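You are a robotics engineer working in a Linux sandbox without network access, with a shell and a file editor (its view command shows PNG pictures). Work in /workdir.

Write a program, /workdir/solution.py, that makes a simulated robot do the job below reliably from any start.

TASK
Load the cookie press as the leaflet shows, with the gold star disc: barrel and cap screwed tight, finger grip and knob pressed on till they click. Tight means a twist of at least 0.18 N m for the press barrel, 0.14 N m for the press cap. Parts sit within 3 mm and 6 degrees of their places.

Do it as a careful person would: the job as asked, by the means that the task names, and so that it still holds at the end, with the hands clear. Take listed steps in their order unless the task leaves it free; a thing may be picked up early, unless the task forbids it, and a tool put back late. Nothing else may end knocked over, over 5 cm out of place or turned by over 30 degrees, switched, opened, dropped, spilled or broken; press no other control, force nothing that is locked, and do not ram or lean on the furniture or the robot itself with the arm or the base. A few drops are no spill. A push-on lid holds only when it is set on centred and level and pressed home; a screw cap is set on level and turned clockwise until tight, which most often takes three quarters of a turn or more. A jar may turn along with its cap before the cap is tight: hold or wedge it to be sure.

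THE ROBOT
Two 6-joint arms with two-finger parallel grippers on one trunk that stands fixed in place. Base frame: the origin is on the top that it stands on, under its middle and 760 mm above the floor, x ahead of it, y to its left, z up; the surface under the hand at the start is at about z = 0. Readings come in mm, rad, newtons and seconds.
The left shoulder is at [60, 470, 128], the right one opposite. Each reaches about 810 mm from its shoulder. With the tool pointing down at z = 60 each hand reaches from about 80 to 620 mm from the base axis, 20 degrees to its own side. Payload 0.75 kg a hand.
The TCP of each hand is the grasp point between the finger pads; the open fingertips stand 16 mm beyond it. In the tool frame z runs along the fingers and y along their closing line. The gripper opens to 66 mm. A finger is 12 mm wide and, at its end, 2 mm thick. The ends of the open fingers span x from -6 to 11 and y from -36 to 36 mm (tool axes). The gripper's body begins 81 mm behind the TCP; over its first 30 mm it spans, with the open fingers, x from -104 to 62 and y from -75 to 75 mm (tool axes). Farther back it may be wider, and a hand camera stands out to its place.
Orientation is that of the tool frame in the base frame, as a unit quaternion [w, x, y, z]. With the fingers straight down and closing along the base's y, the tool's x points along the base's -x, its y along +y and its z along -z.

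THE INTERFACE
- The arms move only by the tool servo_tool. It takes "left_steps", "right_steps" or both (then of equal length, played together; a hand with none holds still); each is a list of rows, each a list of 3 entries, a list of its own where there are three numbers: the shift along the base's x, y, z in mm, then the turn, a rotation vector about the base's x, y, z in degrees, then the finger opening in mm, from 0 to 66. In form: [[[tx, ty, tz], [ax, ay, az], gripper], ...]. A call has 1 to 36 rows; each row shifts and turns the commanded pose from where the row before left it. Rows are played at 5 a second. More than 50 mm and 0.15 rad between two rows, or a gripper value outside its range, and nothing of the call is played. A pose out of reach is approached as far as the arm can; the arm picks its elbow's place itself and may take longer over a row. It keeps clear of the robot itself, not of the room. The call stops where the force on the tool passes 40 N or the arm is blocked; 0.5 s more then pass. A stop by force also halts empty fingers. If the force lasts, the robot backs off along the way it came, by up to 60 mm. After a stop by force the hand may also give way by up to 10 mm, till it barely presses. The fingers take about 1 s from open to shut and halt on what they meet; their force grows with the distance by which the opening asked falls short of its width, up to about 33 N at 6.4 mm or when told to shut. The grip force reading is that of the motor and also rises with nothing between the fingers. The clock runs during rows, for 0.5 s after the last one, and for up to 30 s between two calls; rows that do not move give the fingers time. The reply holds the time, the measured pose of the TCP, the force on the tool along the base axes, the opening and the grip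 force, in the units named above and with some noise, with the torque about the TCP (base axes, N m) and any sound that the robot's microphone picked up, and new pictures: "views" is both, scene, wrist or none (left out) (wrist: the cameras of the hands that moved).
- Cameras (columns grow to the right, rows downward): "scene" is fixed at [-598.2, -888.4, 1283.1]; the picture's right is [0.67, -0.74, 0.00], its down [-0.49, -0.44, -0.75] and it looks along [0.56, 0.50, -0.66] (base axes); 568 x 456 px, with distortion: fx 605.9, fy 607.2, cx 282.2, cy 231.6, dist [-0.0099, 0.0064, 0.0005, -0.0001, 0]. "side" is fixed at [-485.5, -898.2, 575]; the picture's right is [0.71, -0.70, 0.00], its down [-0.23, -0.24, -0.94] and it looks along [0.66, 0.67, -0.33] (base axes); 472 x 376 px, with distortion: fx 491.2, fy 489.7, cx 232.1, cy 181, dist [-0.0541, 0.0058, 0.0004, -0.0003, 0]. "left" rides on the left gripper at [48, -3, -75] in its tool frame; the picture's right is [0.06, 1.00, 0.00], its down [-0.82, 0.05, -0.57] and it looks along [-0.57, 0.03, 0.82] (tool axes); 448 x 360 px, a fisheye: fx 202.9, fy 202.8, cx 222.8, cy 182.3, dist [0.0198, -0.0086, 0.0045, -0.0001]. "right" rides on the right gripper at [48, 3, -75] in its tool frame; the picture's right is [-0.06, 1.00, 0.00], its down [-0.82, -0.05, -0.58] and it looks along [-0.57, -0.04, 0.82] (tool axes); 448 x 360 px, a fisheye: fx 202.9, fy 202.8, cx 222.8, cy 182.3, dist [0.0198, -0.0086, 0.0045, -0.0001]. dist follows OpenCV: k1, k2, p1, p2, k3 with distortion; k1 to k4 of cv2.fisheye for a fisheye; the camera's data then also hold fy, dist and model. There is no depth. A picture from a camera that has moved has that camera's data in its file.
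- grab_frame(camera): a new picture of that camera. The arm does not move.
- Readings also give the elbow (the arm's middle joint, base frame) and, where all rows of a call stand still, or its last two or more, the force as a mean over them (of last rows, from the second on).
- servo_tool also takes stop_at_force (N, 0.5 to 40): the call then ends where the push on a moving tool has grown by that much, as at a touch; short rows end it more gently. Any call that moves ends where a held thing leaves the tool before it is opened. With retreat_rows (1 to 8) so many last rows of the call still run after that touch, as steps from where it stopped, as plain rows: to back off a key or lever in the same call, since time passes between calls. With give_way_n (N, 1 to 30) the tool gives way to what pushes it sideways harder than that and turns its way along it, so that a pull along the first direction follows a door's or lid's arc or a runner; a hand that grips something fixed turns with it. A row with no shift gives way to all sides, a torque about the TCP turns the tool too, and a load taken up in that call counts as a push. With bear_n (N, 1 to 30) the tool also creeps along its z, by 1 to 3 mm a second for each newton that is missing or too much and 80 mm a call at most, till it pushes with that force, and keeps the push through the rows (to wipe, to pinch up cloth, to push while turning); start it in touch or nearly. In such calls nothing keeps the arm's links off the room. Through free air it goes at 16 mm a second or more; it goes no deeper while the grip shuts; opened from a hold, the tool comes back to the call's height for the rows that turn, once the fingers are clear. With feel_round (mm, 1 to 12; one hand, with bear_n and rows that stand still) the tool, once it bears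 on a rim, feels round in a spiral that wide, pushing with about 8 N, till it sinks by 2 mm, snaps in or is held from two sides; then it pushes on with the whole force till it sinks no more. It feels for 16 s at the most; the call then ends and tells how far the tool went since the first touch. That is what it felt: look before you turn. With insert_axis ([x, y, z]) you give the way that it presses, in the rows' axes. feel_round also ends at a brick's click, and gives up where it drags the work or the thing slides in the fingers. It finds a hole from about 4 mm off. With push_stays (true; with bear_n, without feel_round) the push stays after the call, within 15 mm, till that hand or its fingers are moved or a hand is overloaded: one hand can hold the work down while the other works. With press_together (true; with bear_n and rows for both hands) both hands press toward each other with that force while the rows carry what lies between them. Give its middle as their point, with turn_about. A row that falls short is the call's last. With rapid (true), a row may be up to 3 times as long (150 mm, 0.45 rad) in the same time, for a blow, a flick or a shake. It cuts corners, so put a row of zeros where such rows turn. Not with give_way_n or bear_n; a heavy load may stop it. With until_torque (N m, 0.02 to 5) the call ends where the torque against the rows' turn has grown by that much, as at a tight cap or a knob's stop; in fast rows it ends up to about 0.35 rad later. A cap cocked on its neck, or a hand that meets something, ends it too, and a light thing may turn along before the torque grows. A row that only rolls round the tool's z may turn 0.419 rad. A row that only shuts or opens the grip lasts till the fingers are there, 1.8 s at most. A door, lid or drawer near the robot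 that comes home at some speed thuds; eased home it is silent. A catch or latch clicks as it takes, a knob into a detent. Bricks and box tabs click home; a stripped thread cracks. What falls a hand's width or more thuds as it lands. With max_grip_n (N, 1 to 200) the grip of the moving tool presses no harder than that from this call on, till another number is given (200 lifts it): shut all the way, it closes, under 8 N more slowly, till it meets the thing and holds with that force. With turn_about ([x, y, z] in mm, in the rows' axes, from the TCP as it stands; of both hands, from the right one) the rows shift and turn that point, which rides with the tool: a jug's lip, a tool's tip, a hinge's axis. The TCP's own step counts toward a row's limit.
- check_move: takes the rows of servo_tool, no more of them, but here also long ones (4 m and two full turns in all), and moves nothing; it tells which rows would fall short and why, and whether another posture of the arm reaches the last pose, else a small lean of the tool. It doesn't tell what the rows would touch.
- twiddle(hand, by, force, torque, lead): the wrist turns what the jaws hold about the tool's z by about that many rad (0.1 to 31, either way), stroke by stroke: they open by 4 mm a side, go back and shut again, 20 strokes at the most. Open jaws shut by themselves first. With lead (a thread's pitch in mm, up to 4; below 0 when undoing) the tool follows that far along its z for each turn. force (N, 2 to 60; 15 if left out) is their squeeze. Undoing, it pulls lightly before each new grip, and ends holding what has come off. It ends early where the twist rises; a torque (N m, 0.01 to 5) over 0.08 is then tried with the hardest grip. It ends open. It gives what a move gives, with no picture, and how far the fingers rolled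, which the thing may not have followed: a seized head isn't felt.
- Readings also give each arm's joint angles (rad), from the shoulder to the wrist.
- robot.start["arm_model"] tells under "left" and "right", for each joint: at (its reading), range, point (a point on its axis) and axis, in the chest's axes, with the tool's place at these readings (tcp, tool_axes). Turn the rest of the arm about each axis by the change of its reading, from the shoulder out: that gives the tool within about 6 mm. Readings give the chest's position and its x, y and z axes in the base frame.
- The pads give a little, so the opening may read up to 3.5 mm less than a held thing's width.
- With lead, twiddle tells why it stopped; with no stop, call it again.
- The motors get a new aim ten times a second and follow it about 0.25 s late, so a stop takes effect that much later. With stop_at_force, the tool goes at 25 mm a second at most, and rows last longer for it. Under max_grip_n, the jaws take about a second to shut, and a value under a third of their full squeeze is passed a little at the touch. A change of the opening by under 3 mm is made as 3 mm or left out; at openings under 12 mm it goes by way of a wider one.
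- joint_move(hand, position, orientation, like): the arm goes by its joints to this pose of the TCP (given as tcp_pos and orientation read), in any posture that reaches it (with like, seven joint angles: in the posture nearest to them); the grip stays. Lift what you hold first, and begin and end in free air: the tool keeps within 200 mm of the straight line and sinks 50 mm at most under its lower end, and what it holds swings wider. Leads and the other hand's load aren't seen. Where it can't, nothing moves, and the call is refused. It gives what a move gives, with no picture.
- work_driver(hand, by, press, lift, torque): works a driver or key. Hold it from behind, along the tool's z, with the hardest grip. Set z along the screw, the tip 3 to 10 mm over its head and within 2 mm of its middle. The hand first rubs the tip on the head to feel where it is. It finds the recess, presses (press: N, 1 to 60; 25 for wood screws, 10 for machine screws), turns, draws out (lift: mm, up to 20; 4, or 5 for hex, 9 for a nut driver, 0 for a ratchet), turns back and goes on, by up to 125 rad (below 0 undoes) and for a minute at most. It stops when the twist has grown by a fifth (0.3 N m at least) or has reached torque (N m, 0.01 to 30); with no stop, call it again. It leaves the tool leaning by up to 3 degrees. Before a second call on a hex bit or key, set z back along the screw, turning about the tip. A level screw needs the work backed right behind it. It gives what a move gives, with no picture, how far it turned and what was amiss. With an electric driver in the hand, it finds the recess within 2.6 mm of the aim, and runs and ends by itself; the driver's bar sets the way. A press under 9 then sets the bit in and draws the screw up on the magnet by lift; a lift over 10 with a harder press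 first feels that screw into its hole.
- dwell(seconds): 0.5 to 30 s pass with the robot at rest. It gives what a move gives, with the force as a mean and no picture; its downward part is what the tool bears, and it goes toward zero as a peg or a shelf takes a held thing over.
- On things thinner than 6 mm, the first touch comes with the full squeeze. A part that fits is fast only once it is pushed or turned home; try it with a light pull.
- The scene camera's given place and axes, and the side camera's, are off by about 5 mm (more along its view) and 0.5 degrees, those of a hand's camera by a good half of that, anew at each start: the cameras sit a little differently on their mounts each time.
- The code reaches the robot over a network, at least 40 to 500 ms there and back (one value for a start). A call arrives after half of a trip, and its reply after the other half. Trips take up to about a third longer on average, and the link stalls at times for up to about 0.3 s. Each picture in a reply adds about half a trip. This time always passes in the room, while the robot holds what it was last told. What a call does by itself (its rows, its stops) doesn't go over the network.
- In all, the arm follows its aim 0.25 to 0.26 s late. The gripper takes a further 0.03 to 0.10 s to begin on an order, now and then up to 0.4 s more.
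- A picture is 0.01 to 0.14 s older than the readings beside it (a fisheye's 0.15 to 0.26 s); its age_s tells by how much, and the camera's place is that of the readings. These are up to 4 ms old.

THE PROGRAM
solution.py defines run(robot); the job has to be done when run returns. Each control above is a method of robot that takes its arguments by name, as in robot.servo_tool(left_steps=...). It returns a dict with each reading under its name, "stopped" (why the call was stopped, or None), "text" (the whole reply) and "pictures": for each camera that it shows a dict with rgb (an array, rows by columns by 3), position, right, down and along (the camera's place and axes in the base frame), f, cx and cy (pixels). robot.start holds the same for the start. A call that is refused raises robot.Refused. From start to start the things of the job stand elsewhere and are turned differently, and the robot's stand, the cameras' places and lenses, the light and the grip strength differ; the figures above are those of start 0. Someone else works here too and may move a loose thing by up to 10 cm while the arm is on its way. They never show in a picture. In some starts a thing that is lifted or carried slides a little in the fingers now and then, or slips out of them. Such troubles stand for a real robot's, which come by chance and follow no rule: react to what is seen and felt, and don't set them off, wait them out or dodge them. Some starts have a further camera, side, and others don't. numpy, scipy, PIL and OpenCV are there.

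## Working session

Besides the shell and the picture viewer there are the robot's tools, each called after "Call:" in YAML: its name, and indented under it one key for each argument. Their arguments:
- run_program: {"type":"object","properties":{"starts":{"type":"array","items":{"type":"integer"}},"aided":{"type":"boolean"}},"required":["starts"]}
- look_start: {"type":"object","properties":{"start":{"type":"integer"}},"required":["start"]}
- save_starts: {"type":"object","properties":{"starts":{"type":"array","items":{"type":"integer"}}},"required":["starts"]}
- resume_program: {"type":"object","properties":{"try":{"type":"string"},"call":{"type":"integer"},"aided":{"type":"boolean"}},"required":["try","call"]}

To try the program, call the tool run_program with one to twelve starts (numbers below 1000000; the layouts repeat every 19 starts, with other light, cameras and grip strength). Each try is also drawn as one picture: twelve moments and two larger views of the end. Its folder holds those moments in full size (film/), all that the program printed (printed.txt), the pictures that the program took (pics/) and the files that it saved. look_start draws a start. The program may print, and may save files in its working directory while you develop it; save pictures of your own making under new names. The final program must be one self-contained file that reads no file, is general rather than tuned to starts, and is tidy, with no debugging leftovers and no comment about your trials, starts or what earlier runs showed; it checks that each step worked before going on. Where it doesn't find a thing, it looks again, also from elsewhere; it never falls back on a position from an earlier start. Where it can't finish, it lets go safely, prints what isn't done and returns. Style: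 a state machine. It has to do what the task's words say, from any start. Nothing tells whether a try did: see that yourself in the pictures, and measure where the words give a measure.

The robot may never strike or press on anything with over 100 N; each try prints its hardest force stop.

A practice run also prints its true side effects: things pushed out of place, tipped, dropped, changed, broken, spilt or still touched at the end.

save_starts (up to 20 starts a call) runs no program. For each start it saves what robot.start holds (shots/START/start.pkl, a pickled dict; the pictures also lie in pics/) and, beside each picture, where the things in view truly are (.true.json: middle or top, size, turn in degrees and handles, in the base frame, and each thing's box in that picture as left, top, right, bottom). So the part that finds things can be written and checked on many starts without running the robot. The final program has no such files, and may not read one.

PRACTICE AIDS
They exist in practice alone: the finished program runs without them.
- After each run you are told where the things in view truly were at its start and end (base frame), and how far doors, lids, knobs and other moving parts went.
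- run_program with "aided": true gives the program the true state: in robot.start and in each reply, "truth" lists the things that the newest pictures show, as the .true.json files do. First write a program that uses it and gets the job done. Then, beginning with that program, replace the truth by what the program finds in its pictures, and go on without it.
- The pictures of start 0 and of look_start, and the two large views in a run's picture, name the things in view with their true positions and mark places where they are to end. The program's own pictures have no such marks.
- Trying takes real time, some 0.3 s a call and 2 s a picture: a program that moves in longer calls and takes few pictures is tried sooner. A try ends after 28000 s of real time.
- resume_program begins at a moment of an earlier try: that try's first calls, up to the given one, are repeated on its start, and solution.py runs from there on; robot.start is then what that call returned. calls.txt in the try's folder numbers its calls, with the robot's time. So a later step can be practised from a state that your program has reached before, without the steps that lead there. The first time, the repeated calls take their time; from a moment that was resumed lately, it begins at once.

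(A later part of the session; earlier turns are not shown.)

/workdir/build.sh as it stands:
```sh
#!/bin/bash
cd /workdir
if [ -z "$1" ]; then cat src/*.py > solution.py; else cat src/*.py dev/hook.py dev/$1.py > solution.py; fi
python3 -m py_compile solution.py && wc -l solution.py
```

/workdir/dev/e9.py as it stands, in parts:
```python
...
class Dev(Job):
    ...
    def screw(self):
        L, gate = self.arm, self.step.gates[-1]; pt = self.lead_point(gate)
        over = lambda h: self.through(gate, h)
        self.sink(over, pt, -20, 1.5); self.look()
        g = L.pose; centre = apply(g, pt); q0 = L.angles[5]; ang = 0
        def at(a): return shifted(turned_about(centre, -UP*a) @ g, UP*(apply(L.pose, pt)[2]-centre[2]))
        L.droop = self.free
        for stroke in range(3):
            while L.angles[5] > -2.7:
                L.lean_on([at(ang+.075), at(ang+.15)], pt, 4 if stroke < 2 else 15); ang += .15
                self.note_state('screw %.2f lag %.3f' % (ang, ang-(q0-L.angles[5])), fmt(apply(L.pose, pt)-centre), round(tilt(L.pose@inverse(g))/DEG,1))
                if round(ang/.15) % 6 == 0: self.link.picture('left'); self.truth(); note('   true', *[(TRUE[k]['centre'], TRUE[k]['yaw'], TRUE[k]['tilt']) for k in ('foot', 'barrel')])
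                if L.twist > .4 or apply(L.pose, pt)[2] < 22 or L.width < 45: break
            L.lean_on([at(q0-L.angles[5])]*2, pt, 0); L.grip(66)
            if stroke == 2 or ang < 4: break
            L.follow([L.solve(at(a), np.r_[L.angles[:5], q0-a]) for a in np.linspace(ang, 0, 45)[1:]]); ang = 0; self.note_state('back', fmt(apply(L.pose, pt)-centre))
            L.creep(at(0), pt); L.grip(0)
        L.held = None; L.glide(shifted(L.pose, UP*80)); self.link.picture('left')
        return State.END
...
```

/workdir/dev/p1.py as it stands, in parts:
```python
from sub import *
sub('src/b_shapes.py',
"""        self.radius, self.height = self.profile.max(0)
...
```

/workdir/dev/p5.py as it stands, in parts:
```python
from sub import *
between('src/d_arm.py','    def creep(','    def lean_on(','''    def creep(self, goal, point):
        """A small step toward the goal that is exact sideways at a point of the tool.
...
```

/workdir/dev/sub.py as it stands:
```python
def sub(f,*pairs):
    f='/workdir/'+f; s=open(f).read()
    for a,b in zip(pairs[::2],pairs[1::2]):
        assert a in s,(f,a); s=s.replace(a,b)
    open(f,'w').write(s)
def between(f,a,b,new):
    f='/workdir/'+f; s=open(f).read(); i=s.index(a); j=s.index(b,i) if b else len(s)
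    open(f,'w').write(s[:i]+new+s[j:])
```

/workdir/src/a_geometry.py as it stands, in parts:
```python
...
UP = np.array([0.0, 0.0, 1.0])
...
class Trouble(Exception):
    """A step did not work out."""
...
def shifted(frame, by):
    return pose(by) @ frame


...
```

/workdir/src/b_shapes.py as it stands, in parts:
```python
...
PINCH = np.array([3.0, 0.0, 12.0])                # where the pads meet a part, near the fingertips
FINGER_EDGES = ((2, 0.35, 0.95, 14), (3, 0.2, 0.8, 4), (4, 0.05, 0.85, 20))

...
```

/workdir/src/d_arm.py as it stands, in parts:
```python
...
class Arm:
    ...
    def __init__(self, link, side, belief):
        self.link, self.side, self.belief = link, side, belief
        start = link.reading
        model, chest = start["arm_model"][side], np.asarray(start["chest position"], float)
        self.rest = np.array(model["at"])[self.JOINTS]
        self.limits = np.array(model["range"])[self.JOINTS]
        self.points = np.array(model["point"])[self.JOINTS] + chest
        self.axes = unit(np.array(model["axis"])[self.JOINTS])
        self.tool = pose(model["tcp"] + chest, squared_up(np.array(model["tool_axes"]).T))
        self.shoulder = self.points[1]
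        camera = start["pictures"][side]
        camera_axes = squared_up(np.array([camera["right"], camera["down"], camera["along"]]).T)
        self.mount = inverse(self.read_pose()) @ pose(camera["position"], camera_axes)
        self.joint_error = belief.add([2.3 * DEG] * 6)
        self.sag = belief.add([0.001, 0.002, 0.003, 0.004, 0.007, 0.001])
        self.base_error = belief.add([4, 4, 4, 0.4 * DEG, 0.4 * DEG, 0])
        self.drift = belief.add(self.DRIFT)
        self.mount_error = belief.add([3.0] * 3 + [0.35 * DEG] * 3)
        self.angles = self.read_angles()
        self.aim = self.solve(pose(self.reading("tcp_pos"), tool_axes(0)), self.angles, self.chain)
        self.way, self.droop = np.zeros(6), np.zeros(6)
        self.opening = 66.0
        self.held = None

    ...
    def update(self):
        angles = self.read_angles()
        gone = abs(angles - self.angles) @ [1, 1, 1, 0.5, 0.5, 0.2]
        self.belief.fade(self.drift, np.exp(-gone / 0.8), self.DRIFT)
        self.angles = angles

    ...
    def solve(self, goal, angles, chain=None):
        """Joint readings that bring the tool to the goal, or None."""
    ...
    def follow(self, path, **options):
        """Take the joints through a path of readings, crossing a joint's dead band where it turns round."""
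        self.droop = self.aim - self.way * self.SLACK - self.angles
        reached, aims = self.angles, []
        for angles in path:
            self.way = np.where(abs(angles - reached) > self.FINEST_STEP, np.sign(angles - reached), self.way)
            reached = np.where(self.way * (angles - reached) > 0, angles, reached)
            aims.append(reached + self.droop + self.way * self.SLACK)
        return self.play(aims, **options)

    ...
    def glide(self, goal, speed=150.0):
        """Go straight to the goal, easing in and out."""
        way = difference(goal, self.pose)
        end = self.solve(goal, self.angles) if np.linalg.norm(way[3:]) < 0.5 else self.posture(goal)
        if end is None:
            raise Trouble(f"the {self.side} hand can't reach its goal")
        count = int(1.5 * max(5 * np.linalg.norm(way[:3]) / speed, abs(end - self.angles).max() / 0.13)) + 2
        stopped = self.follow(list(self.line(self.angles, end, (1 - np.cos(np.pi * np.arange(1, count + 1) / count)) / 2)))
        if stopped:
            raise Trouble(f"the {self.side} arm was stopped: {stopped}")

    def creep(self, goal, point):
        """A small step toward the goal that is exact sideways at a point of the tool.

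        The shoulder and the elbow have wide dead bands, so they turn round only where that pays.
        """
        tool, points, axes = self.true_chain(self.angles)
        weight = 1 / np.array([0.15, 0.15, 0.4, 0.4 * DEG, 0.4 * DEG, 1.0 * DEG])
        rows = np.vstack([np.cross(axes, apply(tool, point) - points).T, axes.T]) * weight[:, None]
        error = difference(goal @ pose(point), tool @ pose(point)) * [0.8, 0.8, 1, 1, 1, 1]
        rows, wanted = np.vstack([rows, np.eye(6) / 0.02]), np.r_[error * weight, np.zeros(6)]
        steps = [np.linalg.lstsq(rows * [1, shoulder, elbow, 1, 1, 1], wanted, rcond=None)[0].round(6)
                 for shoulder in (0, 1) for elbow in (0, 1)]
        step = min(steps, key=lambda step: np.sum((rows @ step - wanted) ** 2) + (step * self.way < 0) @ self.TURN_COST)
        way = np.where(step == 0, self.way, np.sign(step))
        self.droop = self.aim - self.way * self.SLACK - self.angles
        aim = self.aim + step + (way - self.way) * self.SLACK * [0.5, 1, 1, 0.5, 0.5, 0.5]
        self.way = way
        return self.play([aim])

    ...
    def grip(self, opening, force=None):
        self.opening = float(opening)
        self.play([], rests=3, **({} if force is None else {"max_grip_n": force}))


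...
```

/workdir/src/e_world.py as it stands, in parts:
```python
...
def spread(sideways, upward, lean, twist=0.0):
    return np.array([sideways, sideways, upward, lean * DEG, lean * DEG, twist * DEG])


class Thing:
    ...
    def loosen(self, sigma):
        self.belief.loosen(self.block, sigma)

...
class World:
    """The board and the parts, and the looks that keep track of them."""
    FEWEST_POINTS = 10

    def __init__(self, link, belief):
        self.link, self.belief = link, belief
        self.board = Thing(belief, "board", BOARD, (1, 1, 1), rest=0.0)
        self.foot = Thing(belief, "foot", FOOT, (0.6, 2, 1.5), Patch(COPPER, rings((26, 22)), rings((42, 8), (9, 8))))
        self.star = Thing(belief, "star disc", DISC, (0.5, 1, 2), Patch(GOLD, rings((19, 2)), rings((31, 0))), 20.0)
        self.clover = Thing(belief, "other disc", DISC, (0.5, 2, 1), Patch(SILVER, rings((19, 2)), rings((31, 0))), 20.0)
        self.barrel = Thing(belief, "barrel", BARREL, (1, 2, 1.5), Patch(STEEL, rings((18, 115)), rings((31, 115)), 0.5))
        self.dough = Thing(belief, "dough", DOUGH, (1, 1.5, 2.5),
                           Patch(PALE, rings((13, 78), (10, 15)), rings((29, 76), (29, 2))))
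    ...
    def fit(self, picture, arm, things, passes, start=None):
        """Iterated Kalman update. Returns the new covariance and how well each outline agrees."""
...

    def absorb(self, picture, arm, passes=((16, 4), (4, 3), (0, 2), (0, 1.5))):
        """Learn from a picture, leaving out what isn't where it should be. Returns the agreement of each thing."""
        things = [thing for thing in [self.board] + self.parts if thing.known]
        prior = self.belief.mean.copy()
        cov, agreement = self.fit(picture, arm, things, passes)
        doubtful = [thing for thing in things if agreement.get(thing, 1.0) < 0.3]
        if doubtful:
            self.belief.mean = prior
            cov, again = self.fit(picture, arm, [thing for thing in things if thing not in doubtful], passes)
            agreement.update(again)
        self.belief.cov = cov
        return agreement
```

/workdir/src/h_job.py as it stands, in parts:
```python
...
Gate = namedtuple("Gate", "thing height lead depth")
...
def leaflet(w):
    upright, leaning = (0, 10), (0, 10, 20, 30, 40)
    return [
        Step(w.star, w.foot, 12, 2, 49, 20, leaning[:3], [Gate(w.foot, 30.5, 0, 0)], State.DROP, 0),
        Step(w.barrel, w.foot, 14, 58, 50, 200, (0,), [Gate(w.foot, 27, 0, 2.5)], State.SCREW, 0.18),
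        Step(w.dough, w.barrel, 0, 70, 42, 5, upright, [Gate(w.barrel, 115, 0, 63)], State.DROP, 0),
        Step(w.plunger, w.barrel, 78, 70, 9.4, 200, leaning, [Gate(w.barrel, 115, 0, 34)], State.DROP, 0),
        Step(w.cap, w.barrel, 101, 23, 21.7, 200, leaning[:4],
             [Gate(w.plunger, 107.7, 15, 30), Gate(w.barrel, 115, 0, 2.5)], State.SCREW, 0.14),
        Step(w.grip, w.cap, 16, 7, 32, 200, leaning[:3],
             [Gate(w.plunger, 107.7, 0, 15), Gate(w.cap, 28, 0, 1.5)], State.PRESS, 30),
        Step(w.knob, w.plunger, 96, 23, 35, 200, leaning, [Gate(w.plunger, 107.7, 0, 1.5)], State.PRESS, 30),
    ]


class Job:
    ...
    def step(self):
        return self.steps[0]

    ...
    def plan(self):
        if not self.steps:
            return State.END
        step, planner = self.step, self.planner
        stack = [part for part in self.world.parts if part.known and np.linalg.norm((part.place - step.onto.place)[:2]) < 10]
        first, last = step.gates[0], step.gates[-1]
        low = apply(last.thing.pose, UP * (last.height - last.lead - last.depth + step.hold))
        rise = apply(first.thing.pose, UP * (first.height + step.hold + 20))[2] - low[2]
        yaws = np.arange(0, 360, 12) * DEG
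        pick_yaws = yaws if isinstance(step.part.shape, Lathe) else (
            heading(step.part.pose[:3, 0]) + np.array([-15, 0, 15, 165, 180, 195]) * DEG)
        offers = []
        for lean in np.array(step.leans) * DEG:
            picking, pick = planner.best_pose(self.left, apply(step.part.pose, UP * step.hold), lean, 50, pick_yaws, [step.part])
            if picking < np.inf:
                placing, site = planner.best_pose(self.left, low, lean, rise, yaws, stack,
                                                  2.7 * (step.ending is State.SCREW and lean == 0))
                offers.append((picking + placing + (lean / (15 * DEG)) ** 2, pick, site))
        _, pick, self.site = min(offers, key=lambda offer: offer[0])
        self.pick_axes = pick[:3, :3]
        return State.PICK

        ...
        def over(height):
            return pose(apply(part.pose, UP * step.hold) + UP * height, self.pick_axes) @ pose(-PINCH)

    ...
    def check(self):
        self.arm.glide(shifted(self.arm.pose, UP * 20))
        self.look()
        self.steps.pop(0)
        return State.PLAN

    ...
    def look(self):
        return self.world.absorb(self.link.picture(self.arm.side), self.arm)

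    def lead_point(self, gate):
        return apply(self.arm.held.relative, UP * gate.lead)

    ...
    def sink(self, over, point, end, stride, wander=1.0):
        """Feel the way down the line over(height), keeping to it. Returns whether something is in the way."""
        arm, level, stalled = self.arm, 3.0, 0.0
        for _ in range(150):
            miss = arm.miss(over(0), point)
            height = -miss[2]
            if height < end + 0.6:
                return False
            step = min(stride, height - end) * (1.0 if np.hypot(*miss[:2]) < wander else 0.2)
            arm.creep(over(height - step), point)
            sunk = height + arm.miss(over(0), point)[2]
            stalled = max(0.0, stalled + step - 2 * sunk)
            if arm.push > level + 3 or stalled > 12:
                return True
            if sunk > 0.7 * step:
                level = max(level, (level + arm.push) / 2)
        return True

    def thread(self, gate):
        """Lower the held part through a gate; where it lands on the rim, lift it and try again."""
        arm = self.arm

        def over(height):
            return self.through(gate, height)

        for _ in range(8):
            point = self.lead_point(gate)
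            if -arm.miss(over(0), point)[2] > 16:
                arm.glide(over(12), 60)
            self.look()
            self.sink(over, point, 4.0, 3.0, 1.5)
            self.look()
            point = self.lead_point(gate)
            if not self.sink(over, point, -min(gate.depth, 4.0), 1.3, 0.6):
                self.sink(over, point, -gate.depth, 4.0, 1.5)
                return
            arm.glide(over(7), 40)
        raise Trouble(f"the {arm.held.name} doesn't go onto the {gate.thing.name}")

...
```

View /workdir/v/b.png

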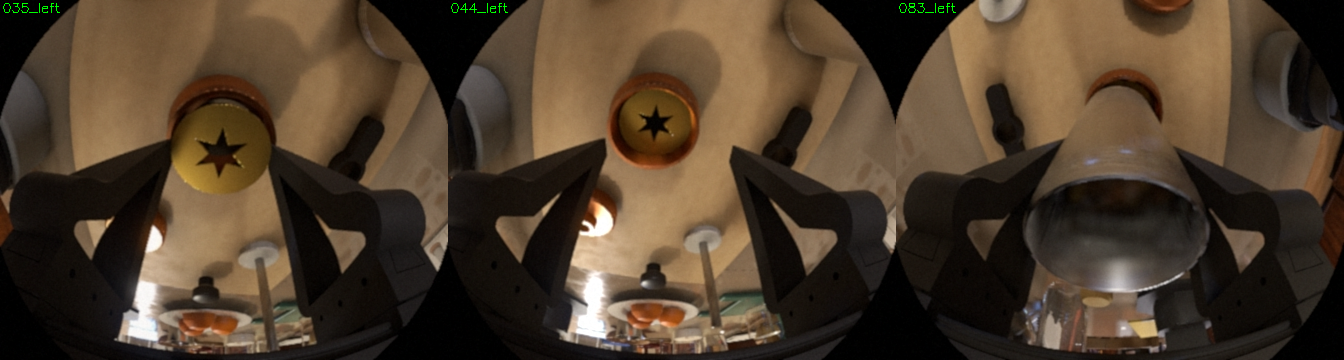

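```bash
cd /workdir/dev; cat > p7.py <<'E'
from sub import *
between('src/e_world.py','    def absorb(',None,'''    def absorb(self, picture, arm):
        """Learn from a picture, leaving out what isn't where it should be. Returns the agreement of each thing."""
        things = [thing for thing in [self.board] + self.parts if thing.known]
        prior = self.belief.mean.copy()
        cov, agreement = self.fit(picture, arm, things, self.PASSES)
        doubtful = [part for part in self.parts if agreement.get(part, 1.0) < 0.45]
        if doubtful:
            self.belief.mean = prior
            cov, again = self.fit(picture, arm, [thing for thing in things if thing not in doubtful], self.PASSES)
            agreement.update(again)
        self.belief.cov = cov
        for part in doubtful:
            if part.carrier is None or part is arm.held:
                sigma = spread(6, 0, 0, 8 * isinstance(part.shape, Prism)) if part.carrier is None else spread(3, 4, 5)
                agreement[part] = self.refit(picture, arm, part, sigma, agreement[part])
        return agreement

    def refit(self, picture, arm, part, sigma, agreement):
        """Try whether a part fits clearly better a little way off. Returns its agreement."""
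        belief = self.belief
        before = belief.mean.copy(), belief.cov.copy()
        part.loosen(sigma)
        belief.cov, again = self.fit(picture, arm, [part], self.PASSES)
        if again.get(part, 0.0) > max(0.5, agreement + 0.15):
            return again[part]
        belief.mean, belief.cov = before
        return agreement


''')
sub('src/e_world.py','''    FEWEST_POINTS = 10
''','''    FEWEST_POINTS = 10
    PASSES = ((18, 4), (4, 3), (0, 2), (0, 1.5))       # how far an outline may slide, and each point snap, in pixels
''')
sub('src/d_arm.py','''        self.droop = self.aim - self.way * self.SLACK - self.angles
        reached, aims''','''        reached, aims''',
'''        self.droop = self.aim - self.way * self.SLACK - self.angles
        aim = self.aim''','''        aim = self.aim''',
'''            raise Trouble(f"the {self.side} arm was stopped: {stopped}")
''','''            raise Trouble(f"the {self.side} arm was stopped: {stopped}")
        self.weigh()

    def weigh(self):
        """Note how far the joints hang behind their aim in free air."""
        self.droop = self.aim - self.way * self.SLACK - self.angles
''',
'''        self.way, self.droop = np.zeros(6), np.zeros(6)
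''','''        self.way, self.droop = np.zeros(6), self.aim - self.angles
''')
sub('src/b_shapes.py','FINGER_EDGES = (','FINGERTIP = np.array([(8.45, 0, 16.6), (-1.4, 0, 16.0)])\nFINGER_EDGES = (')
sub('src/h_job.py','''                level = max(level, (level + arm.push) / 2)
''','''                level = max(level, (level + arm.push) / 2)
                arm.weigh()
''',
'Gate(w.foot, 30.5, 0, 0)','Gate(w.foot, 27, 0, np.inf)','Gate(w.barrel, 115, 0, 63)','Gate(w.barrel, 115, 0, np.inf)',
'(last.height - last.lead - last.depth + step.hold))','(last.height - last.lead + max(step.hold - last.depth, 0)))',
'''            self.sink(over, point, 4.0, 3.0, 1.5)
            self.look()
            point = self.lead_point(gate)
            if not self.sink(over, point, -min(gate.depth, 4.0), 1.3, 0.6):
                self.sink(over, point, -gate.depth, 4.0, 1.5)
                return
            arm.glide(over(7), 40)
''','''            end = -gate.depth if gate.depth < np.inf else 2.2 - ((FINGERTIP - point) @ over(0)[2, :3]).min()
            self.sink(over, point, max(end, 0.0) + 4, 3.0, 1.5)
            self.look()
            point = self.lead_point(gate)
            if not self.sink(over, point, max(end, -4.0), 1.3, 0.6):
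                self.sink(over, point, end, 4.0, 1.5)
                return
            arm.glide(over(max(end, 0.0) + 12), 40)
            self.world.foot.loosen(spread(1.5, 0, 0))
            arm.held.loosen(spread(0.5, 0.5, 1))
''','''> 16:
                arm.glide(over(12), 60)''','''> 22:
                arm.glide(over(16), 60)''',
'''        self.arm.glide(shifted(self.arm.pose, UP * 20))
''','''        self.arm.glide(shifted(self.arm.pose, UP * 20))
        self.world.foot.loosen(spread(2, 0, 0))
''')
sub('dev/e9.py','        L.droop = self.free\n','','''    def thread(self, gate):
        super().thread(gate); self.free = self.arm.droop
''','','L.follow([L.solve(at(a)','L.weigh(); L.follow([L.solve(at(a)',"L.creep(at(0), pt); L.grip(0)","L.creep(at(0), pt); L.weigh(); L.grip(0)")
E
python3 p7.py; cd ..; ./build.sh e9
```

```text
1367 solution.py
```

Call:
run_program:
  starts: [3]
  aided: true

```text
start 3: the program ran to its end; ended at 284 s after 216 calls; force stops 0; side effects: none; picture: runs/012_start3/film.png
truly, at the start (base frame, mm): cookie press foot middle [188.0, 47.0, 26.0], turned -85.0 degrees; star disc middle [116.0, 141.0, 21.0], turned -85.0 degrees; dough log middle [222.0, 250.0, 51.0], turned -85.0 degrees; press plunger middle [278.0, -72.0, 66.0], turned -85.0 degrees; press barrel middle [259.0, 168.0, 70.0], turned -85.0 degrees; press cap middle [147.0, -67.0, 26.0], turned -85.0 degrees; finger grip middle [293.0, 55.0, 18.0], turned -85.0 degrees; plunger knob middle [244.0, -155.0, 28.0], turned -85.0 degrees; wire bail middle [308.0, 406.0, 299.0], turned to 0.0 degrees (shut 0.0, open 115.0); bottle stopper middle [308.0, 406.0, 305.0], turned 24.0 degrees; glass water bottle middle [308.0, 406.0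, 153.0], turned 24.0 degrees; orange half middle [350.0, -368.0, 28.0], turned 4.0 degrees; cup of rice middle [332.0, -540.0, 26.0], turned 4.0 degrees; orange half middle [292.0, -407.0, 28.0], turned 4.0 degrees; cream jug middle [498.0, -618.0, 73.0], turned -156.0 degrees; fruit plate middle [310.0, -371.0, 11.0], turned 4.0 degrees
truly, at the end (base frame, mm): cookie press foot middle [187.0, 44.0, 26.0], turned 165.0 degrees; star disc middle [188.0, 43.0, 25.0], turned 116.0 degrees; dough log middle [222.0, 250.0, 51.0], turned -85.0 degrees; press plunger middle [278.0, -72.0, 66.0], turned -85.0 degrees; press barrel middle [187.0, 44.0, 83.0], turned -53.0 degrees; press cap middle [147.0, -67.0, 26.0], turned -85.0 degrees; finger grip middle [293.0, 55.0, 18.0], turned -85.0 degrees; plunger knob middle [244.0, -155.0, 28.0], turned -85.0 degrees; baking board middle [208.0, 48.0, 10.0], turned -85.0 degrees; orange half middle [287.0, -338.0, 28.0], turned 4.0 degrees; orange half middle [292.0, -407.0, 28.0], turned 4.0 degrees; fruit plate middle [310.0, -371.0, 11.0], turned 4.0 degrees; orange half middle [350.0, -368.0, 28.0], turned 4.0 degrees; clover disc middle [108.0, 231.0, 21.0], turned -85.0 degrees; cup of rice middle [332.0, -540.0, 26.0], turned 4.0 degrees; juice glass middle [568.0, -312.0, 54.0], turned -86.0 degrees
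truly, parts that move: wire bail turns from 0 (shut) to 115 (open) degrees: 0 at the start, 0 to 0 on the way, 0 at the end
```

```bash
cd /workdir; ls; ls src dev runs | head -80; wc -l src/*.py dev/*.py; cd runs/012_start3; awk '/== carry barrel/{f=1} f' dbg.txt | cut -c1-200 | head -150
```

```text
__pycache__
build.sh
dev
mont.py
pics
runs
shots
show.py
solution.py
src
start0
truth.py
v
dev:
base0.py
e1.py
e2.py
e3.py
e4.py
e5.py
e6.py
e7.py
e8.py
e9.py
hook.py
kin.py
lib.py
p1.py
p2.py
p3.py
p4.py
p5.py
p6.py
p7.py
poses0.pkl
poses1.pkl
sub.py
t1.py
t10.py
t11.py
t12.py
t13.py
t14.py
t15.py
t16.py
t17.py
t18.py
t19.py
t2.py
t20.py
t3.py
t4.py
t5.py
t6.py
t7.py
t8.py
t9.py
trace.py
vis0.py

runs:
002_start0
003_start0
004_start0
005_start0
006_start1
006_start10
006_start11
006_start12
006_start2
006_start3
006_start4
006_start5
006_start6
006_start7
006_start8
006_start9
007_start7
008_start3
009_start3
010_start3
011_start3
012_start3

src:
a_geometry.py
b_shapes.py
c_picture.py
d_arm.py
e_world.py
f_search.py
g_plan.py
h_job.py
   121 src/a_geometry.py
   144 src/b_shapes.py
    82 src/c_picture.py
   267 src/d_arm.py
   240 src/e_world.py
   132 src/f_search.py
    82 src/g_plan.py
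   204 src/h_job.py
    31 dev/base0.py
    33 dev/e1.py
    32 dev/e2.py
    35 dev/e3.py
    29 dev/e4.py
    23 dev/e5.py
    25 dev/e6.py
    89 dev/e7.py
    26 dev/e8.py
    82 dev/e9.py
    13 dev/hook.py
    29 dev/kin.py
    56 dev/lib.py
    23 dev/p1.py
    21 dev/p2.py
    17 dev/p3.py
     6 dev/p4.py
    35 dev/p5.py
     6 dev/p6.py
    84 dev/p7.py
     8 dev/sub.py
    12 dev/t1.py
    20 dev/t10.py
    32 dev/t11.py
     9 dev/t12.py
    26 dev/t13.py
     5 dev/t14.py
    12 dev/t15.py
     7 dev/t16.py
    13 dev/t17.py
    12 dev/t18.py
    21 dev/t19.py
    13 dev/t2.py
    13 dev/t20.py
    62 dev/t3.py
    29 dev/t4.py
    47 dev/t5.py
    18 dev/t6.py
    12 dev/t7.py
    12 dev/t8.py
    12 dev/t9.py
    51 dev/trace.py
   183 dev/vis0.py
  2596 total
== carry barrel t 85
63   glide [263 164 137] [-0.6 0.2 1.0] F [0.8 -0.4 -4.9] Tz 0.04 w 50.4  
64   glide [189 49 140] [2.1 -1.5 -1.6] F [-1.7 5.4 -2.6] Tz 0.01 w 50.4  
65 look barrel [188.4 44.0 71.3] t0.3 a0.67 (true [186 48 70] y58 t1) foot [190.8 44.3 12.0] t0.0 a0.75 (true [188 47 12] y-85 t0) rel [3.5 -0.2 68.8 0.6 0.2]
66   glide [192 47 125] [-0.7 1.3 -1.6] F [0.4 0.3 0.3] Tz 0.00 w 50.4  
67 look barrel [191.6 42.3 56.7] t0.5 a0.61 (true [189 47 55] y59 t1) foot [190.8 44.2 12.0] t0.0 a0.81 (true [188 47 12] y-85 t0) rel [3.6 -0.2 68.7 0.6 0.3]
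68   creep z 54.9 [-1.0 0.0 1.2] F [-0.7 1.0 -0.8] Tz 0.02 w 50.4  
69   creep z 52.9 [-0.9 -0.6 -1.0] F [-0.1 -1.4 -0.3] Tz 0.00 w 50.4  
70   creep z 50.2 [1.4 -0.2 -0.3] F [-0.7 0.4 0.3] Tz 0.00 w 50.4  
71   creep z 46.6 [0.7 0.6 0.6] F [0.5 -1.0 0.2] Tz 0.03 w 50.4  
72   creep z 42.8 [-0.6 -0.3 0.8] F [0.6 -0.8 0.7] Tz 0.05 w 50.4  
73 look barrel [191.6 44.3 42.8] t0.2 a0.56 (true [190 49 41] y58 t0) foot [190.7 44.2 12.0] t0.0 a0.69 (true [188 47 12] y-85 t0) rel [3.7 -0.2 68.7 0.5 0.3]
74   creep z 42.4 [-0.8 -0.2 0.2] F [-0.3 -1.1 0.1] Tz -0.01 w 50.4  
75   creep z 42.4 [-0.7 -0.2 -0.3] F [0.8 -1.3 0.5] Tz 0.01 w 50.4  
76   creep z 40.8 [0.6 -1.2 1.4] F [-1.0 0.9 -0.9] Tz -0.01 w 50.4  
77   creep z 40.7 [0.2 -0.4 -0.2] F [-0.7 2.1 -0.5] Tz 0.02 w 50.4  
78   creep z 40.7 [-0.4 1.0 -1.3] F [0.1 0.0 -0.4] Tz 0.01 w 50.4  
79   creep z 38.8 [0.0 -0.0 1.7] F [0.3 -3.3 0.8] Tz -0.01 w 50.4  
80   creep z 38.7 [0.0 0.1 -1.3] F [-0.4 -0.3 0.1] Tz -0.05 w 50.4  
81   creep z 37.0 [-0.2 0.0 0.5] F [-1.1 -1.3 0.1] Tz 0.04 w 50.4  
== screw barrel t 113
82   creep z 36.3 [-0.0 0.4 -0.8] F [0.1 0.0 -0.1] Tz 0.02 w 50.4  
83   creep z 35.2 [0.1 0.7 -0.4] F [-0.3 0.0 0.1] Tz 0.01 w 50.4  
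84   creep z 32.5 [0.7 0.1 1.3] F [-1.5 1.4 -1.1] Tz -0.03 w 50.4  
85   creep z 32.4 [0.7 0.1 -1.4] F [-0.8 0.2 0.4] Tz -0.01 w 50.4  
86   creep z 31.2 [0.2 0.8 -0.3] F [0.0 -1.6 3.2] Tz 0.00 w 50.4  
87   creep z 31.0 [0.2 1.4 -1.2] F [0.6 -3.3 8.8] Tz 0.03 w 50.4  
88 look barrel [190.5 42.6 30.9] t0.3 a0.75 (true [189 47 30] y59 t0) foot [190.7 44.2 12.0] t0.0 a0.84 (true [189 47 12] y-85 t0) rel [3.7 -0.2 68.7 0.5 0.3]
89 screw 0.15 lag -0.004 [-0.3 -0.0 0.1] 0.1 F [-0.8 0.6 5.1] Tz 0.01 w 50.4  
90 screw 0.30 lag -0.008 [-0.9 0.3 0.2] 0.2 F [-3.1 3.8 2.6] Tz 0.02 w 50.4  
91 screw 0.45 lag -0.016 [-0.8 0.8 -0.0] 0.3 F [-2.6 5.6 4.5] Tz 0.03 w 50.4  
92 screw 0.60 lag -0.016 [-0.5 1.1 -0.1] 0.4 F [-2.1 5.0 3.4] Tz 0.00 w 50.4  
93 screw 0.75 lag -0.013 [1.3 1.2 0.0] 0.3 F [-1.3 5.8 4.3] Tz 0.03 w 50.4  
94 screw 0.90 lag -0.011 [1.3 1.5 -0.1] 0.2 F [-2.2 4.8 3.3] Tz 0.04 w 50.4  
   true ([191.0, 48.0, 26.0], -91.0, 0) ([191.0, 48.0, 87.0], 7.0, 0)
96 screw 1.05 lag -0.017 [1.2 1.6 -0.1] 0.2 F [-1.2 4.7 3.3] Tz 0.04 w 50.4  
97 screw 1.20 lag -0.012 [1.5 1.6 -0.1] 0.4 F [-0.4 1.6 2.2] Tz 0.04 w 50.4  
98 screw 1.35 lag -0.014 [1.5 1.0 -0.1] 0.4 F [-1.0 2.4 5.0] Tz 0.06 w 50.4  
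99 screw 1.50 lag -0.016 [1.6 1.0 -0.2] 0.6 F [-1.4 3.7 5.0] Tz 0.00 w 50.4  
100 screw 1.65 lag -0.012 [1.9 0.8 -0.1] 0.5 F [-0.1 5.3 2.3] Tz 0.03 w 50.4  
101 screw 1.80 lag -0.007 [1.7 1.3 -0.2] 0.4 F [-1.2 3.8 1.8] Tz 0.04 w 50.4  
   true ([192.0, 46.0, 26.0], -95.0, 0) ([192.0, 46.0, 87.0], -44.0, 0)
103 screw 1.95 lag -0.011 [1.8 1.9 -0.6] 0.5 F [0.8 -0.1 4.9] Tz 0.08 w 50.4  
104 screw 2.10 lag -0.003 [2.1 2.1 -0.6] 0.5 F [-0.7 2.6 5.3] Tz 0.02 w 50.4  
105 screw 2.25 lag 0.003 [1.9 2.4 -0.5] 0.6 F [-0.3 3.2 4.7] Tz 0.07 w 50.4  
106 screw 2.40 lag 0.003 [2.3 2.3 -0.5] 0.5 F [-0.2 2.9 3.6] Tz 0.07 w 50.4  
107 screw 2.55 lag 0.004 [2.7 1.7 -0.5] 0.5 F [-1.2 5.6 4.0] Tz 0.02 w 50.4  
108 screw 2.70 lag 0.005 [2.9 2.1 -0.6] 0.6 F [0.0 3.6 5.5] Tz 0.08 w 50.4  
   true ([192.0, 45.0, 26.0], -96.0, 0) ([192.0, 45.0, 87.0], -96.0, 0)
110 screw 2.85 lag 0.012 [3.7 1.5 -0.8] 0.5 F [0.3 4.8 4.0] Tz 0.02 w 50.4  
111 screw 3.00 lag 0.012 [4.3 -0.0 -0.7] 0.2 F [-0.4 2.4 8.2] Tz 0.07 w 50.4  
112 screw 3.15 lag 0.020 [4.6 -0.1 -0.7] 0.3 F [-0.2 2.1 9.3] Tz 0.05 w 50.4  
113 screw 3.30 lag 0.023 [4.7 -0.2 -0.8] 0.3 F [0.1 2.6 9.1] Tz 0.05 w 50.4  
114 screw 3.45 lag 0.021 [5.3 -0.4 -1.0] 0.2 F [2.6 -5.4 11.0] Tz 0.09 w 50.4  
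115 screw 3.60 lag 0.028 [5.4 -0.4 -1.2] 0.1 F [2.5 -4.8 11.8] Tz 0.07 w 50.4  
   true ([193.0, 43.0, 26.0], -98.0, 0) ([193.0, 43.0, 86.0], -147.0, 0)
117 screw 3.75 lag 0.029 [5.4 -0.3 -1.1] 0.2 F [3.2 -7.4 4.7] Tz 0.04 w 50.4  
118 screw 3.90 lag 0.032 [2.8 0.2 -1.3] 0.2 F [1.6 -3.1 2.6] Tz 0.01 w 50.4  
119 screw 4.05 lag 0.032 [2.9 -0.0 -1.4] 0.2 F [1.5 -7.3 4.1] Tz 0.02 w 50.4  
120 screw 4.20 lag 0.031 [3.3 -0.3 -1.3] 0.2 F [2.7 -7.4 4.4] Tz 0.05 w 50.4  
121 screw 4.35 lag 0.030 [2.9 -0.3 -1.3] 0.3 F [3.1 -7.4 5.1] Tz 0.06 w 50.4  
122 screw 4.50 lag 0.027 [3.0 -0.2 -1.5] 0.4 F [1.2 -8.0 4.3] Tz 0.05 w 50.4  
   true ([189.0, 45.0, 26.0], -103.0, 0) ([189.0, 45.0, 86.0], 160.0, 0)
124 screw 4.65 lag 0.029 [3.0 -0.5 -1.4] 0.4 F [1.6 -7.2 3.7] Tz 0.05 w 50.4  
125 screw 4.80 lag 0.030 [2.3 -0.1 -1.5] 0.2 F [1.5 -7.2 3.9] Tz 0.05 w 50.4  
126 screw 4.95 lag 0.026 [2.2 -0.0 -1.5] 0.3 F [1.5 -4.3 1.8] Tz 0.03 w 50.4  
127 screw 5.10 lag 0.026 [2.1 -0.2 -1.5] 0.2 F [0.1 -4.8 3.6] Tz -0.01 w 50.4  
128 screw 5.25 lag 0.019 [2.1 -0.3 -1.6] 0.2 F [2.4 -6.7 4.1] Tz 0.05 w 50.4  
129 screw 5.40 lag 0.015 [1.3 -0.1 -1.5] 0.2 F [0.6 -4.6 3.2] Tz -0.04 w 50.4  
   true ([189.0, 46.0, 26.0], -104.0, 0) ([189.0, 46.0, 86.0], 109.0, 0)
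131 screw 5.55 lag 0.014 [1.2 0.1 -1.6] 0.1 F [1.0 -5.0 4.1] Tz 0.02 w 50.4  
133   grip 66 force 0.1 F [-0.1 0.3 -2.2] Tz -0.05 w 65.9  
135 back [0.0 0.8 -1.9] F [1.1 -5.6 -1.3] Tz -0.03 w 65.9  
136   creep z 28.8 [-0.4 -1.0 0.2] F [1.3 -5.4 -0.1] Tz 0.04 w 65.9  
137   grip 0 force 29.1 F [0.8 -5.0 0.0] Tz 0.00 w 50.2  
138 screw 0.15 lag -0.001 [-0.0 0.2 -1.9] 0.3 F [0.1 -0.5 5.5] Tz 0.01 w 50.2  
139 screw 0.30 lag -0.005 [-0.1 0.4 -2.1] 0.1 F [-1.5 5.1 2.5] Tz -0.01 w 50.2  
140 screw 0.45 lag -0.005 [-0.1 0.8 -2.1] 0.1 F [-1.1 4.1 2.0] Tz 0.03 w 50.2  
141 screw 0.60 lag -0.006 [-0.1 1.0 -2.1] 0.3 F [-0.4 5.3 2.1] Tz 0.03 w 50.2  
142 screw 0.75 lag -0.006 [0.1 0.7 -2.1] 0.1 F [-1.1 4.8 1.9] Tz 0.00 w 50.2  
143 screw 0.90 lag -0.007 [-0.0 0.8 -2.2] 0.2 F [-1.0 6.2 2.8] Tz 0.03 w 50.2  
   true ([189.0, 47.0, 26.0], -108.0, 0) ([189.0, 46.0, 86.0], 50.0, 0)
145 screw 1.05 lag -0.010 [-0.1 0.3 -2.0] 0.2 F [-1.6 6.6 2.9] Tz 0.03 w 50.2  
146 screw 1.20 lag -0.007 [-0.4 0.4 -2.2] 0.3 F [0.5 4.9 0.4] Tz 0.03 w 50.2  
147 screw 1.35 lag -0.013 [-0.3 0.6 -2.3] 0.3 F [-2.5 5.3 0.8] Tz 0.04 w 50.2  
148 screw 1.50 lag -0.006 [0.3 0.9 -2.4] 0.2 F [-1.5 5.3 1.8] Tz 0.07 w 50.2  
149 screw 1.65 lag -0.006 [0.1 1.1 -2.4] 0.4 F [-0.1 2.1 1.5] Tz 0.01 w 50.2  
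150 screw 1.80 lag -0.005 [-0.8 0.8 -2.3] 0.3 F [-2.4 5.5 1.7] Tz 0.05 w 50.2  
   true ([188.0, 46.0, 26.0], -120.0, 0) ([189.0, 46.0, 85.0], -2.0, 0)
152 screw 1.95 lag -0.006 [-1.1 0.6 -2.5] 0.3 F [-0.7 7.3 3.3] Tz 0.00 w 50.2  
153 screw 2.10 lag 0.002 [-0.8 0.4 -2.5] 0.2 F [-0.3 -0.2 5.8] Tz 0.04 w 50.2  
154 screw 2.25 lag 0.002 [-0.7 0.2 -2.5] 0.3 F [-0.1 -0.4 5.3] Tz 0.08 w 50.2  
155 screw 2.40 lag 0.010 [-0.8 0.1 -2.6] 0.1 F [-1.1 2.9 3.7] Tz 0.03 w 50.2  
156 screw 2.55 lag 0.009 [-0.5 0.3 -2.6] 0.3 F [-2.1 5.5 3.0] Tz 0.00 w 50.2  
157 screw 2.70 lag 0.009 [-0.5 -0.1 -2.7] 0.2 F [-0.6 -0.5 4.6] Tz 0.06 w 50.2  
   true ([188.0, 44.0, 26.0], -124.0, 0) ([188.0, 44.0, 85.0], -54.0, 0)
159 screw 2.85 lag 0.015 [-0.0 -0.2 -2.7] 0.2 F [0.5 3.0 0.5] Tz 0.01 w 50.2  
160 screw 3.00 lag 0.018 [0.5 -0.4 -2.8] 0.2 F [-1.3 3.0 2.0] Tz -0.05 w 50.2  
161 screw 3.15 lag 0.020 [0.9 -1.1 -2.7] 0.0 F [-0.4 -0.7 7.4] Tz 0.02 w 50.2  
162 screw 3.30 lag 0.028 [1.2 -1.9 -2.8] 0.1 F [0.9 -3.5 9.2] Tz 0.10 w 50.2  
163 screw 3.45 lag 0.030 [1.2 -2.0 -3.1] 0.2 F [1.1 -2.7 9.8] Tz 0.04 w 50.2  
164 screw 3.60 lag 0.032 [1.2 -1.9 -3.0] 0.2 F [1.1 -4.4 9.4] Tz 0.04 w 50.1  
   true ([189.0, 43.0, 26.0], -128.0, 0) ([189.0, 43.0, 85.0], -106.0, 0)
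166 screw 3.75 lag 0.028 [1.5 -2.1 -3.0] 0.4 F [1.2 -5.7 10.4] Tz 0.08 w 50.1  
167 screw 3.90 lag 0.030 [0.5 -0.9 -3.2] 0.3 F [1.4 -3.2 2.1] Tz 0.07 w 50.1  
168 screw 4.05 lag 0.034 [0.6 -1.1 -3.2] 0.2 F [2.3 -5.1 3.5] Tz 0.07 w 50.1  
169 screw 4.20 lag 0.034 [0.9 -0.9 -3.3] 0.2 F [1.8 -5.8 3.0] Tz 0.05 w 50.1  
170 screw 4.35 lag 0.036 [0.8 -1.1 -3.4] 0.1 F [2.5 -7.2 3.8] Tz 0.01 w 50.1  
171 screw 4.50 lag 0.037 [0.8 -1.2 -3.4] 0.2 F [2.9 -6.2 2.8] Tz 0.04 w 50.1  
   true ([188.0, 44.0, 26.0], -131.0, 0) ([188.0, 44.0, 85.0], -157.0, 0)
173 screw 4.65 lag 0.038 [0.2 -0.7 -3.6] 0.2 F [1.4 -7.1 3.1] Tz 0.02 w 50.1  
174 screw 4.80 lag 0.027 [0.2 -0.8 -3.5] 0.1 F [1.4 -5.3 1.4] Tz 0.02 w 50.1  
175 screw 4.95 lag 0.026 [0.2 -0.5 -3.7] 0.2 F [1.4 -7.0 0.8] Tz -0.02 w 50.1  
176 screw 5.10 lag 0.028 [0.3 -0.6 -3.7] 0.1 F [2.7 -5.0 2.1] Tz 0.00 w 50.1  
177 screw 5.25 lag 0.025 [0.3 -0.9 -3.7] 0.2 F [1.3 -6.8 3.5] Tz 0.01 w 50.1  
178 screw 5.40 lag 0.021 [0.2 -1.0 -3.8] 0.2 F [1.3 -5.9 1.7] Tz 0.03 w 50.1  
   true ([188.0, 45.0, 26.0], -131.0, 0) ([188.0, 45.0, 84.0], 151.0, 0)
180 screw 5.55 lag 0.018 [0.0 -1.2 -3.8] 0.2 F [1.4 -5.1 0.4] Tz 0.01 w 50.1  
182   grip 66 force 0.0 F [2.2 -5.4 -1.0] Tz 0.04 w 65.9  
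184 back [-0.5 2.0 -4.0] F [1.2 -6.8 -0.2] Tz 0.00 w 65.9  
185   creep z 27.0 [0.4 -1.4 -0.0] F [1.8 -5.1 0.1] Tz -0.01 w 65.9  
186   grip 0 force 29.0 F [2.0 -5.5 0.1] Tz -0.02 w 49.8  
187 screw 0.15 lag -0.006 [0.1 0.2 -4.1] 0.2 F [-0.8 0.3 16.3] Tz 0.02 w 49.8  
188 screw 0.30 lag -0.008 [0.1 -0.0 -4.1] 0.2 F [-0.6 4.7 15.9] Tz 0.05 w 49.8  
189 screw 0.45 lag -0.010 [0.3 0.3 -4.4] 0.2 F [-0.7 3.2 16.3] Tz 0.05 w 49.8  
190 screw 0.60 lag -0.011 [0.4 -0.1 -4.5] 0.2 F [-1.6 2.3 16.1] Tz -0.03 w 49.8  
191 screw 0.75 lag -0.005 [0.5 0.0 -4.4] 0.1 F [-1.5 4.1 16.3] Tz 0.07 w 49.8  
192 screw 0.90 lag -0.008 [0.7 -0.4 -4.7] 0.1 F [-0.2 1.3 15.0] Tz 0.07 w 49.8  
   true ([188.0, 44.0, 26.0], -131.0, 0) ([188.0, 44.0, 84.0], 91.0, 0)
194 screw 1.05 lag -0.007 [0.5 -0.4 -4.8] 0.1 F [-1.3 4.4 15.0] Tz 0.07 w 49.8  
195 screw 1.20 lag -0.012 [0.6 -0.7 -5.0] 0.0 F [0.2 4.4 15.3] Tz 0.01 w 49.8  
196 screw 1.35 lag -0.004 [0.8 -0.9 -5.0] 0.1 F [-1.4 4.2 15.7] Tz 0.07 w 49.8  
197 screw 1.50 lag -0.004 [0.6 -1.1 -5.1] 0.1 F [0.0 2.8 15.1] Tz 0.09 w 49.8  
198 screw 1.65 lag -0.001 [0.9 -1.4 -5.4] 0.2 F [0.0 1.1 13.7] Tz 0.05 w 49.6  
199 screw 1.80 lag -0.004 [0.7 -1.5 -5.5] 0.1 F [-0.7 2.8 14.6] Tz 0.05 w 49.6  
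   true ([188.0, 44.0, 26.0], -131.0, 0) ([188.0, 44.0, 84.0], 39.0, 0)
201 screw 1.95 lag -0.001 [0.7 -1.6 -5.2] 0.1 F [-0.2 3.5 15.9] Tz 0.08 w 49.6  
202 screw 2.10 lag 0.003 [0.4 -1.7 -5.6] 0.1 F [0.6 -0.4 16.0] Tz 0.09 w 49.6  
203 screw 2.25 lag 0.010 [0.4 -1.8 -5.6] 0.1 F [-0.8 2.4 15.8] Tz 0.14 w 49.6  
204 screw 2.40 lag 0.031 [0.3 -1.8 -6.0] 0.1 F [-0.5 2.3 14.9] Tz 0.24 w 49.6  
205 screw 2.55 lag 0.035 [0.5 -2.0 -6.7] 0.1 F [-0.6 2.4 15.3] Tz 0.26 w 49.6  
206 screw 2.70 lag 0.040 [0.6 -3.5 -6.9] 0.3 F [-0.3 1.3 15.2] Tz 0.28 w 49.6  
   true ([189.0, 44.0, 26.0], -153.0, 0) ([189.0, 44.0, 83.0], -11.0, 0)
208 screw 2.85 lag 0.041 [0.5 -3.5 -7.4] 0.3 F [-0.5 -4.3 18.8] Tz 0.35 w 49.6  
209 screw 3.00 lag 0.037 [0.1 -3.6 -7.7] 0.3 F [0.1 0.4 14.3] Tz 0.24 w 49.6  
210 screw 3.15 lag 0.044 [-0.1 -4.1 -8.1] 0.3 F [-0.2 -1.0 16.8] Tz 0.33 w 49.8  
211 screw 3.30 lag 0.055 [-1.4 -3.2 -8.7] 0.4 F [1.4 -4.4 18.9] Tz 0.31 w 49.8  
212 screw 3.45 lag 0.054 [-1.9 -3.1 -9.1] 0.3 F [-0.9 -2.4 17.3] Tz 0.31 w 49.8  
214   grip 66 force 0.0 F [0.3 -4.4 -1.7] Tz 0.00 w 65.8  
215   glide [188 34 169] [-0.3 1.5 1.3] F [0.7 -1.5 -3.3] Tz 0.03 w 65.8  
```

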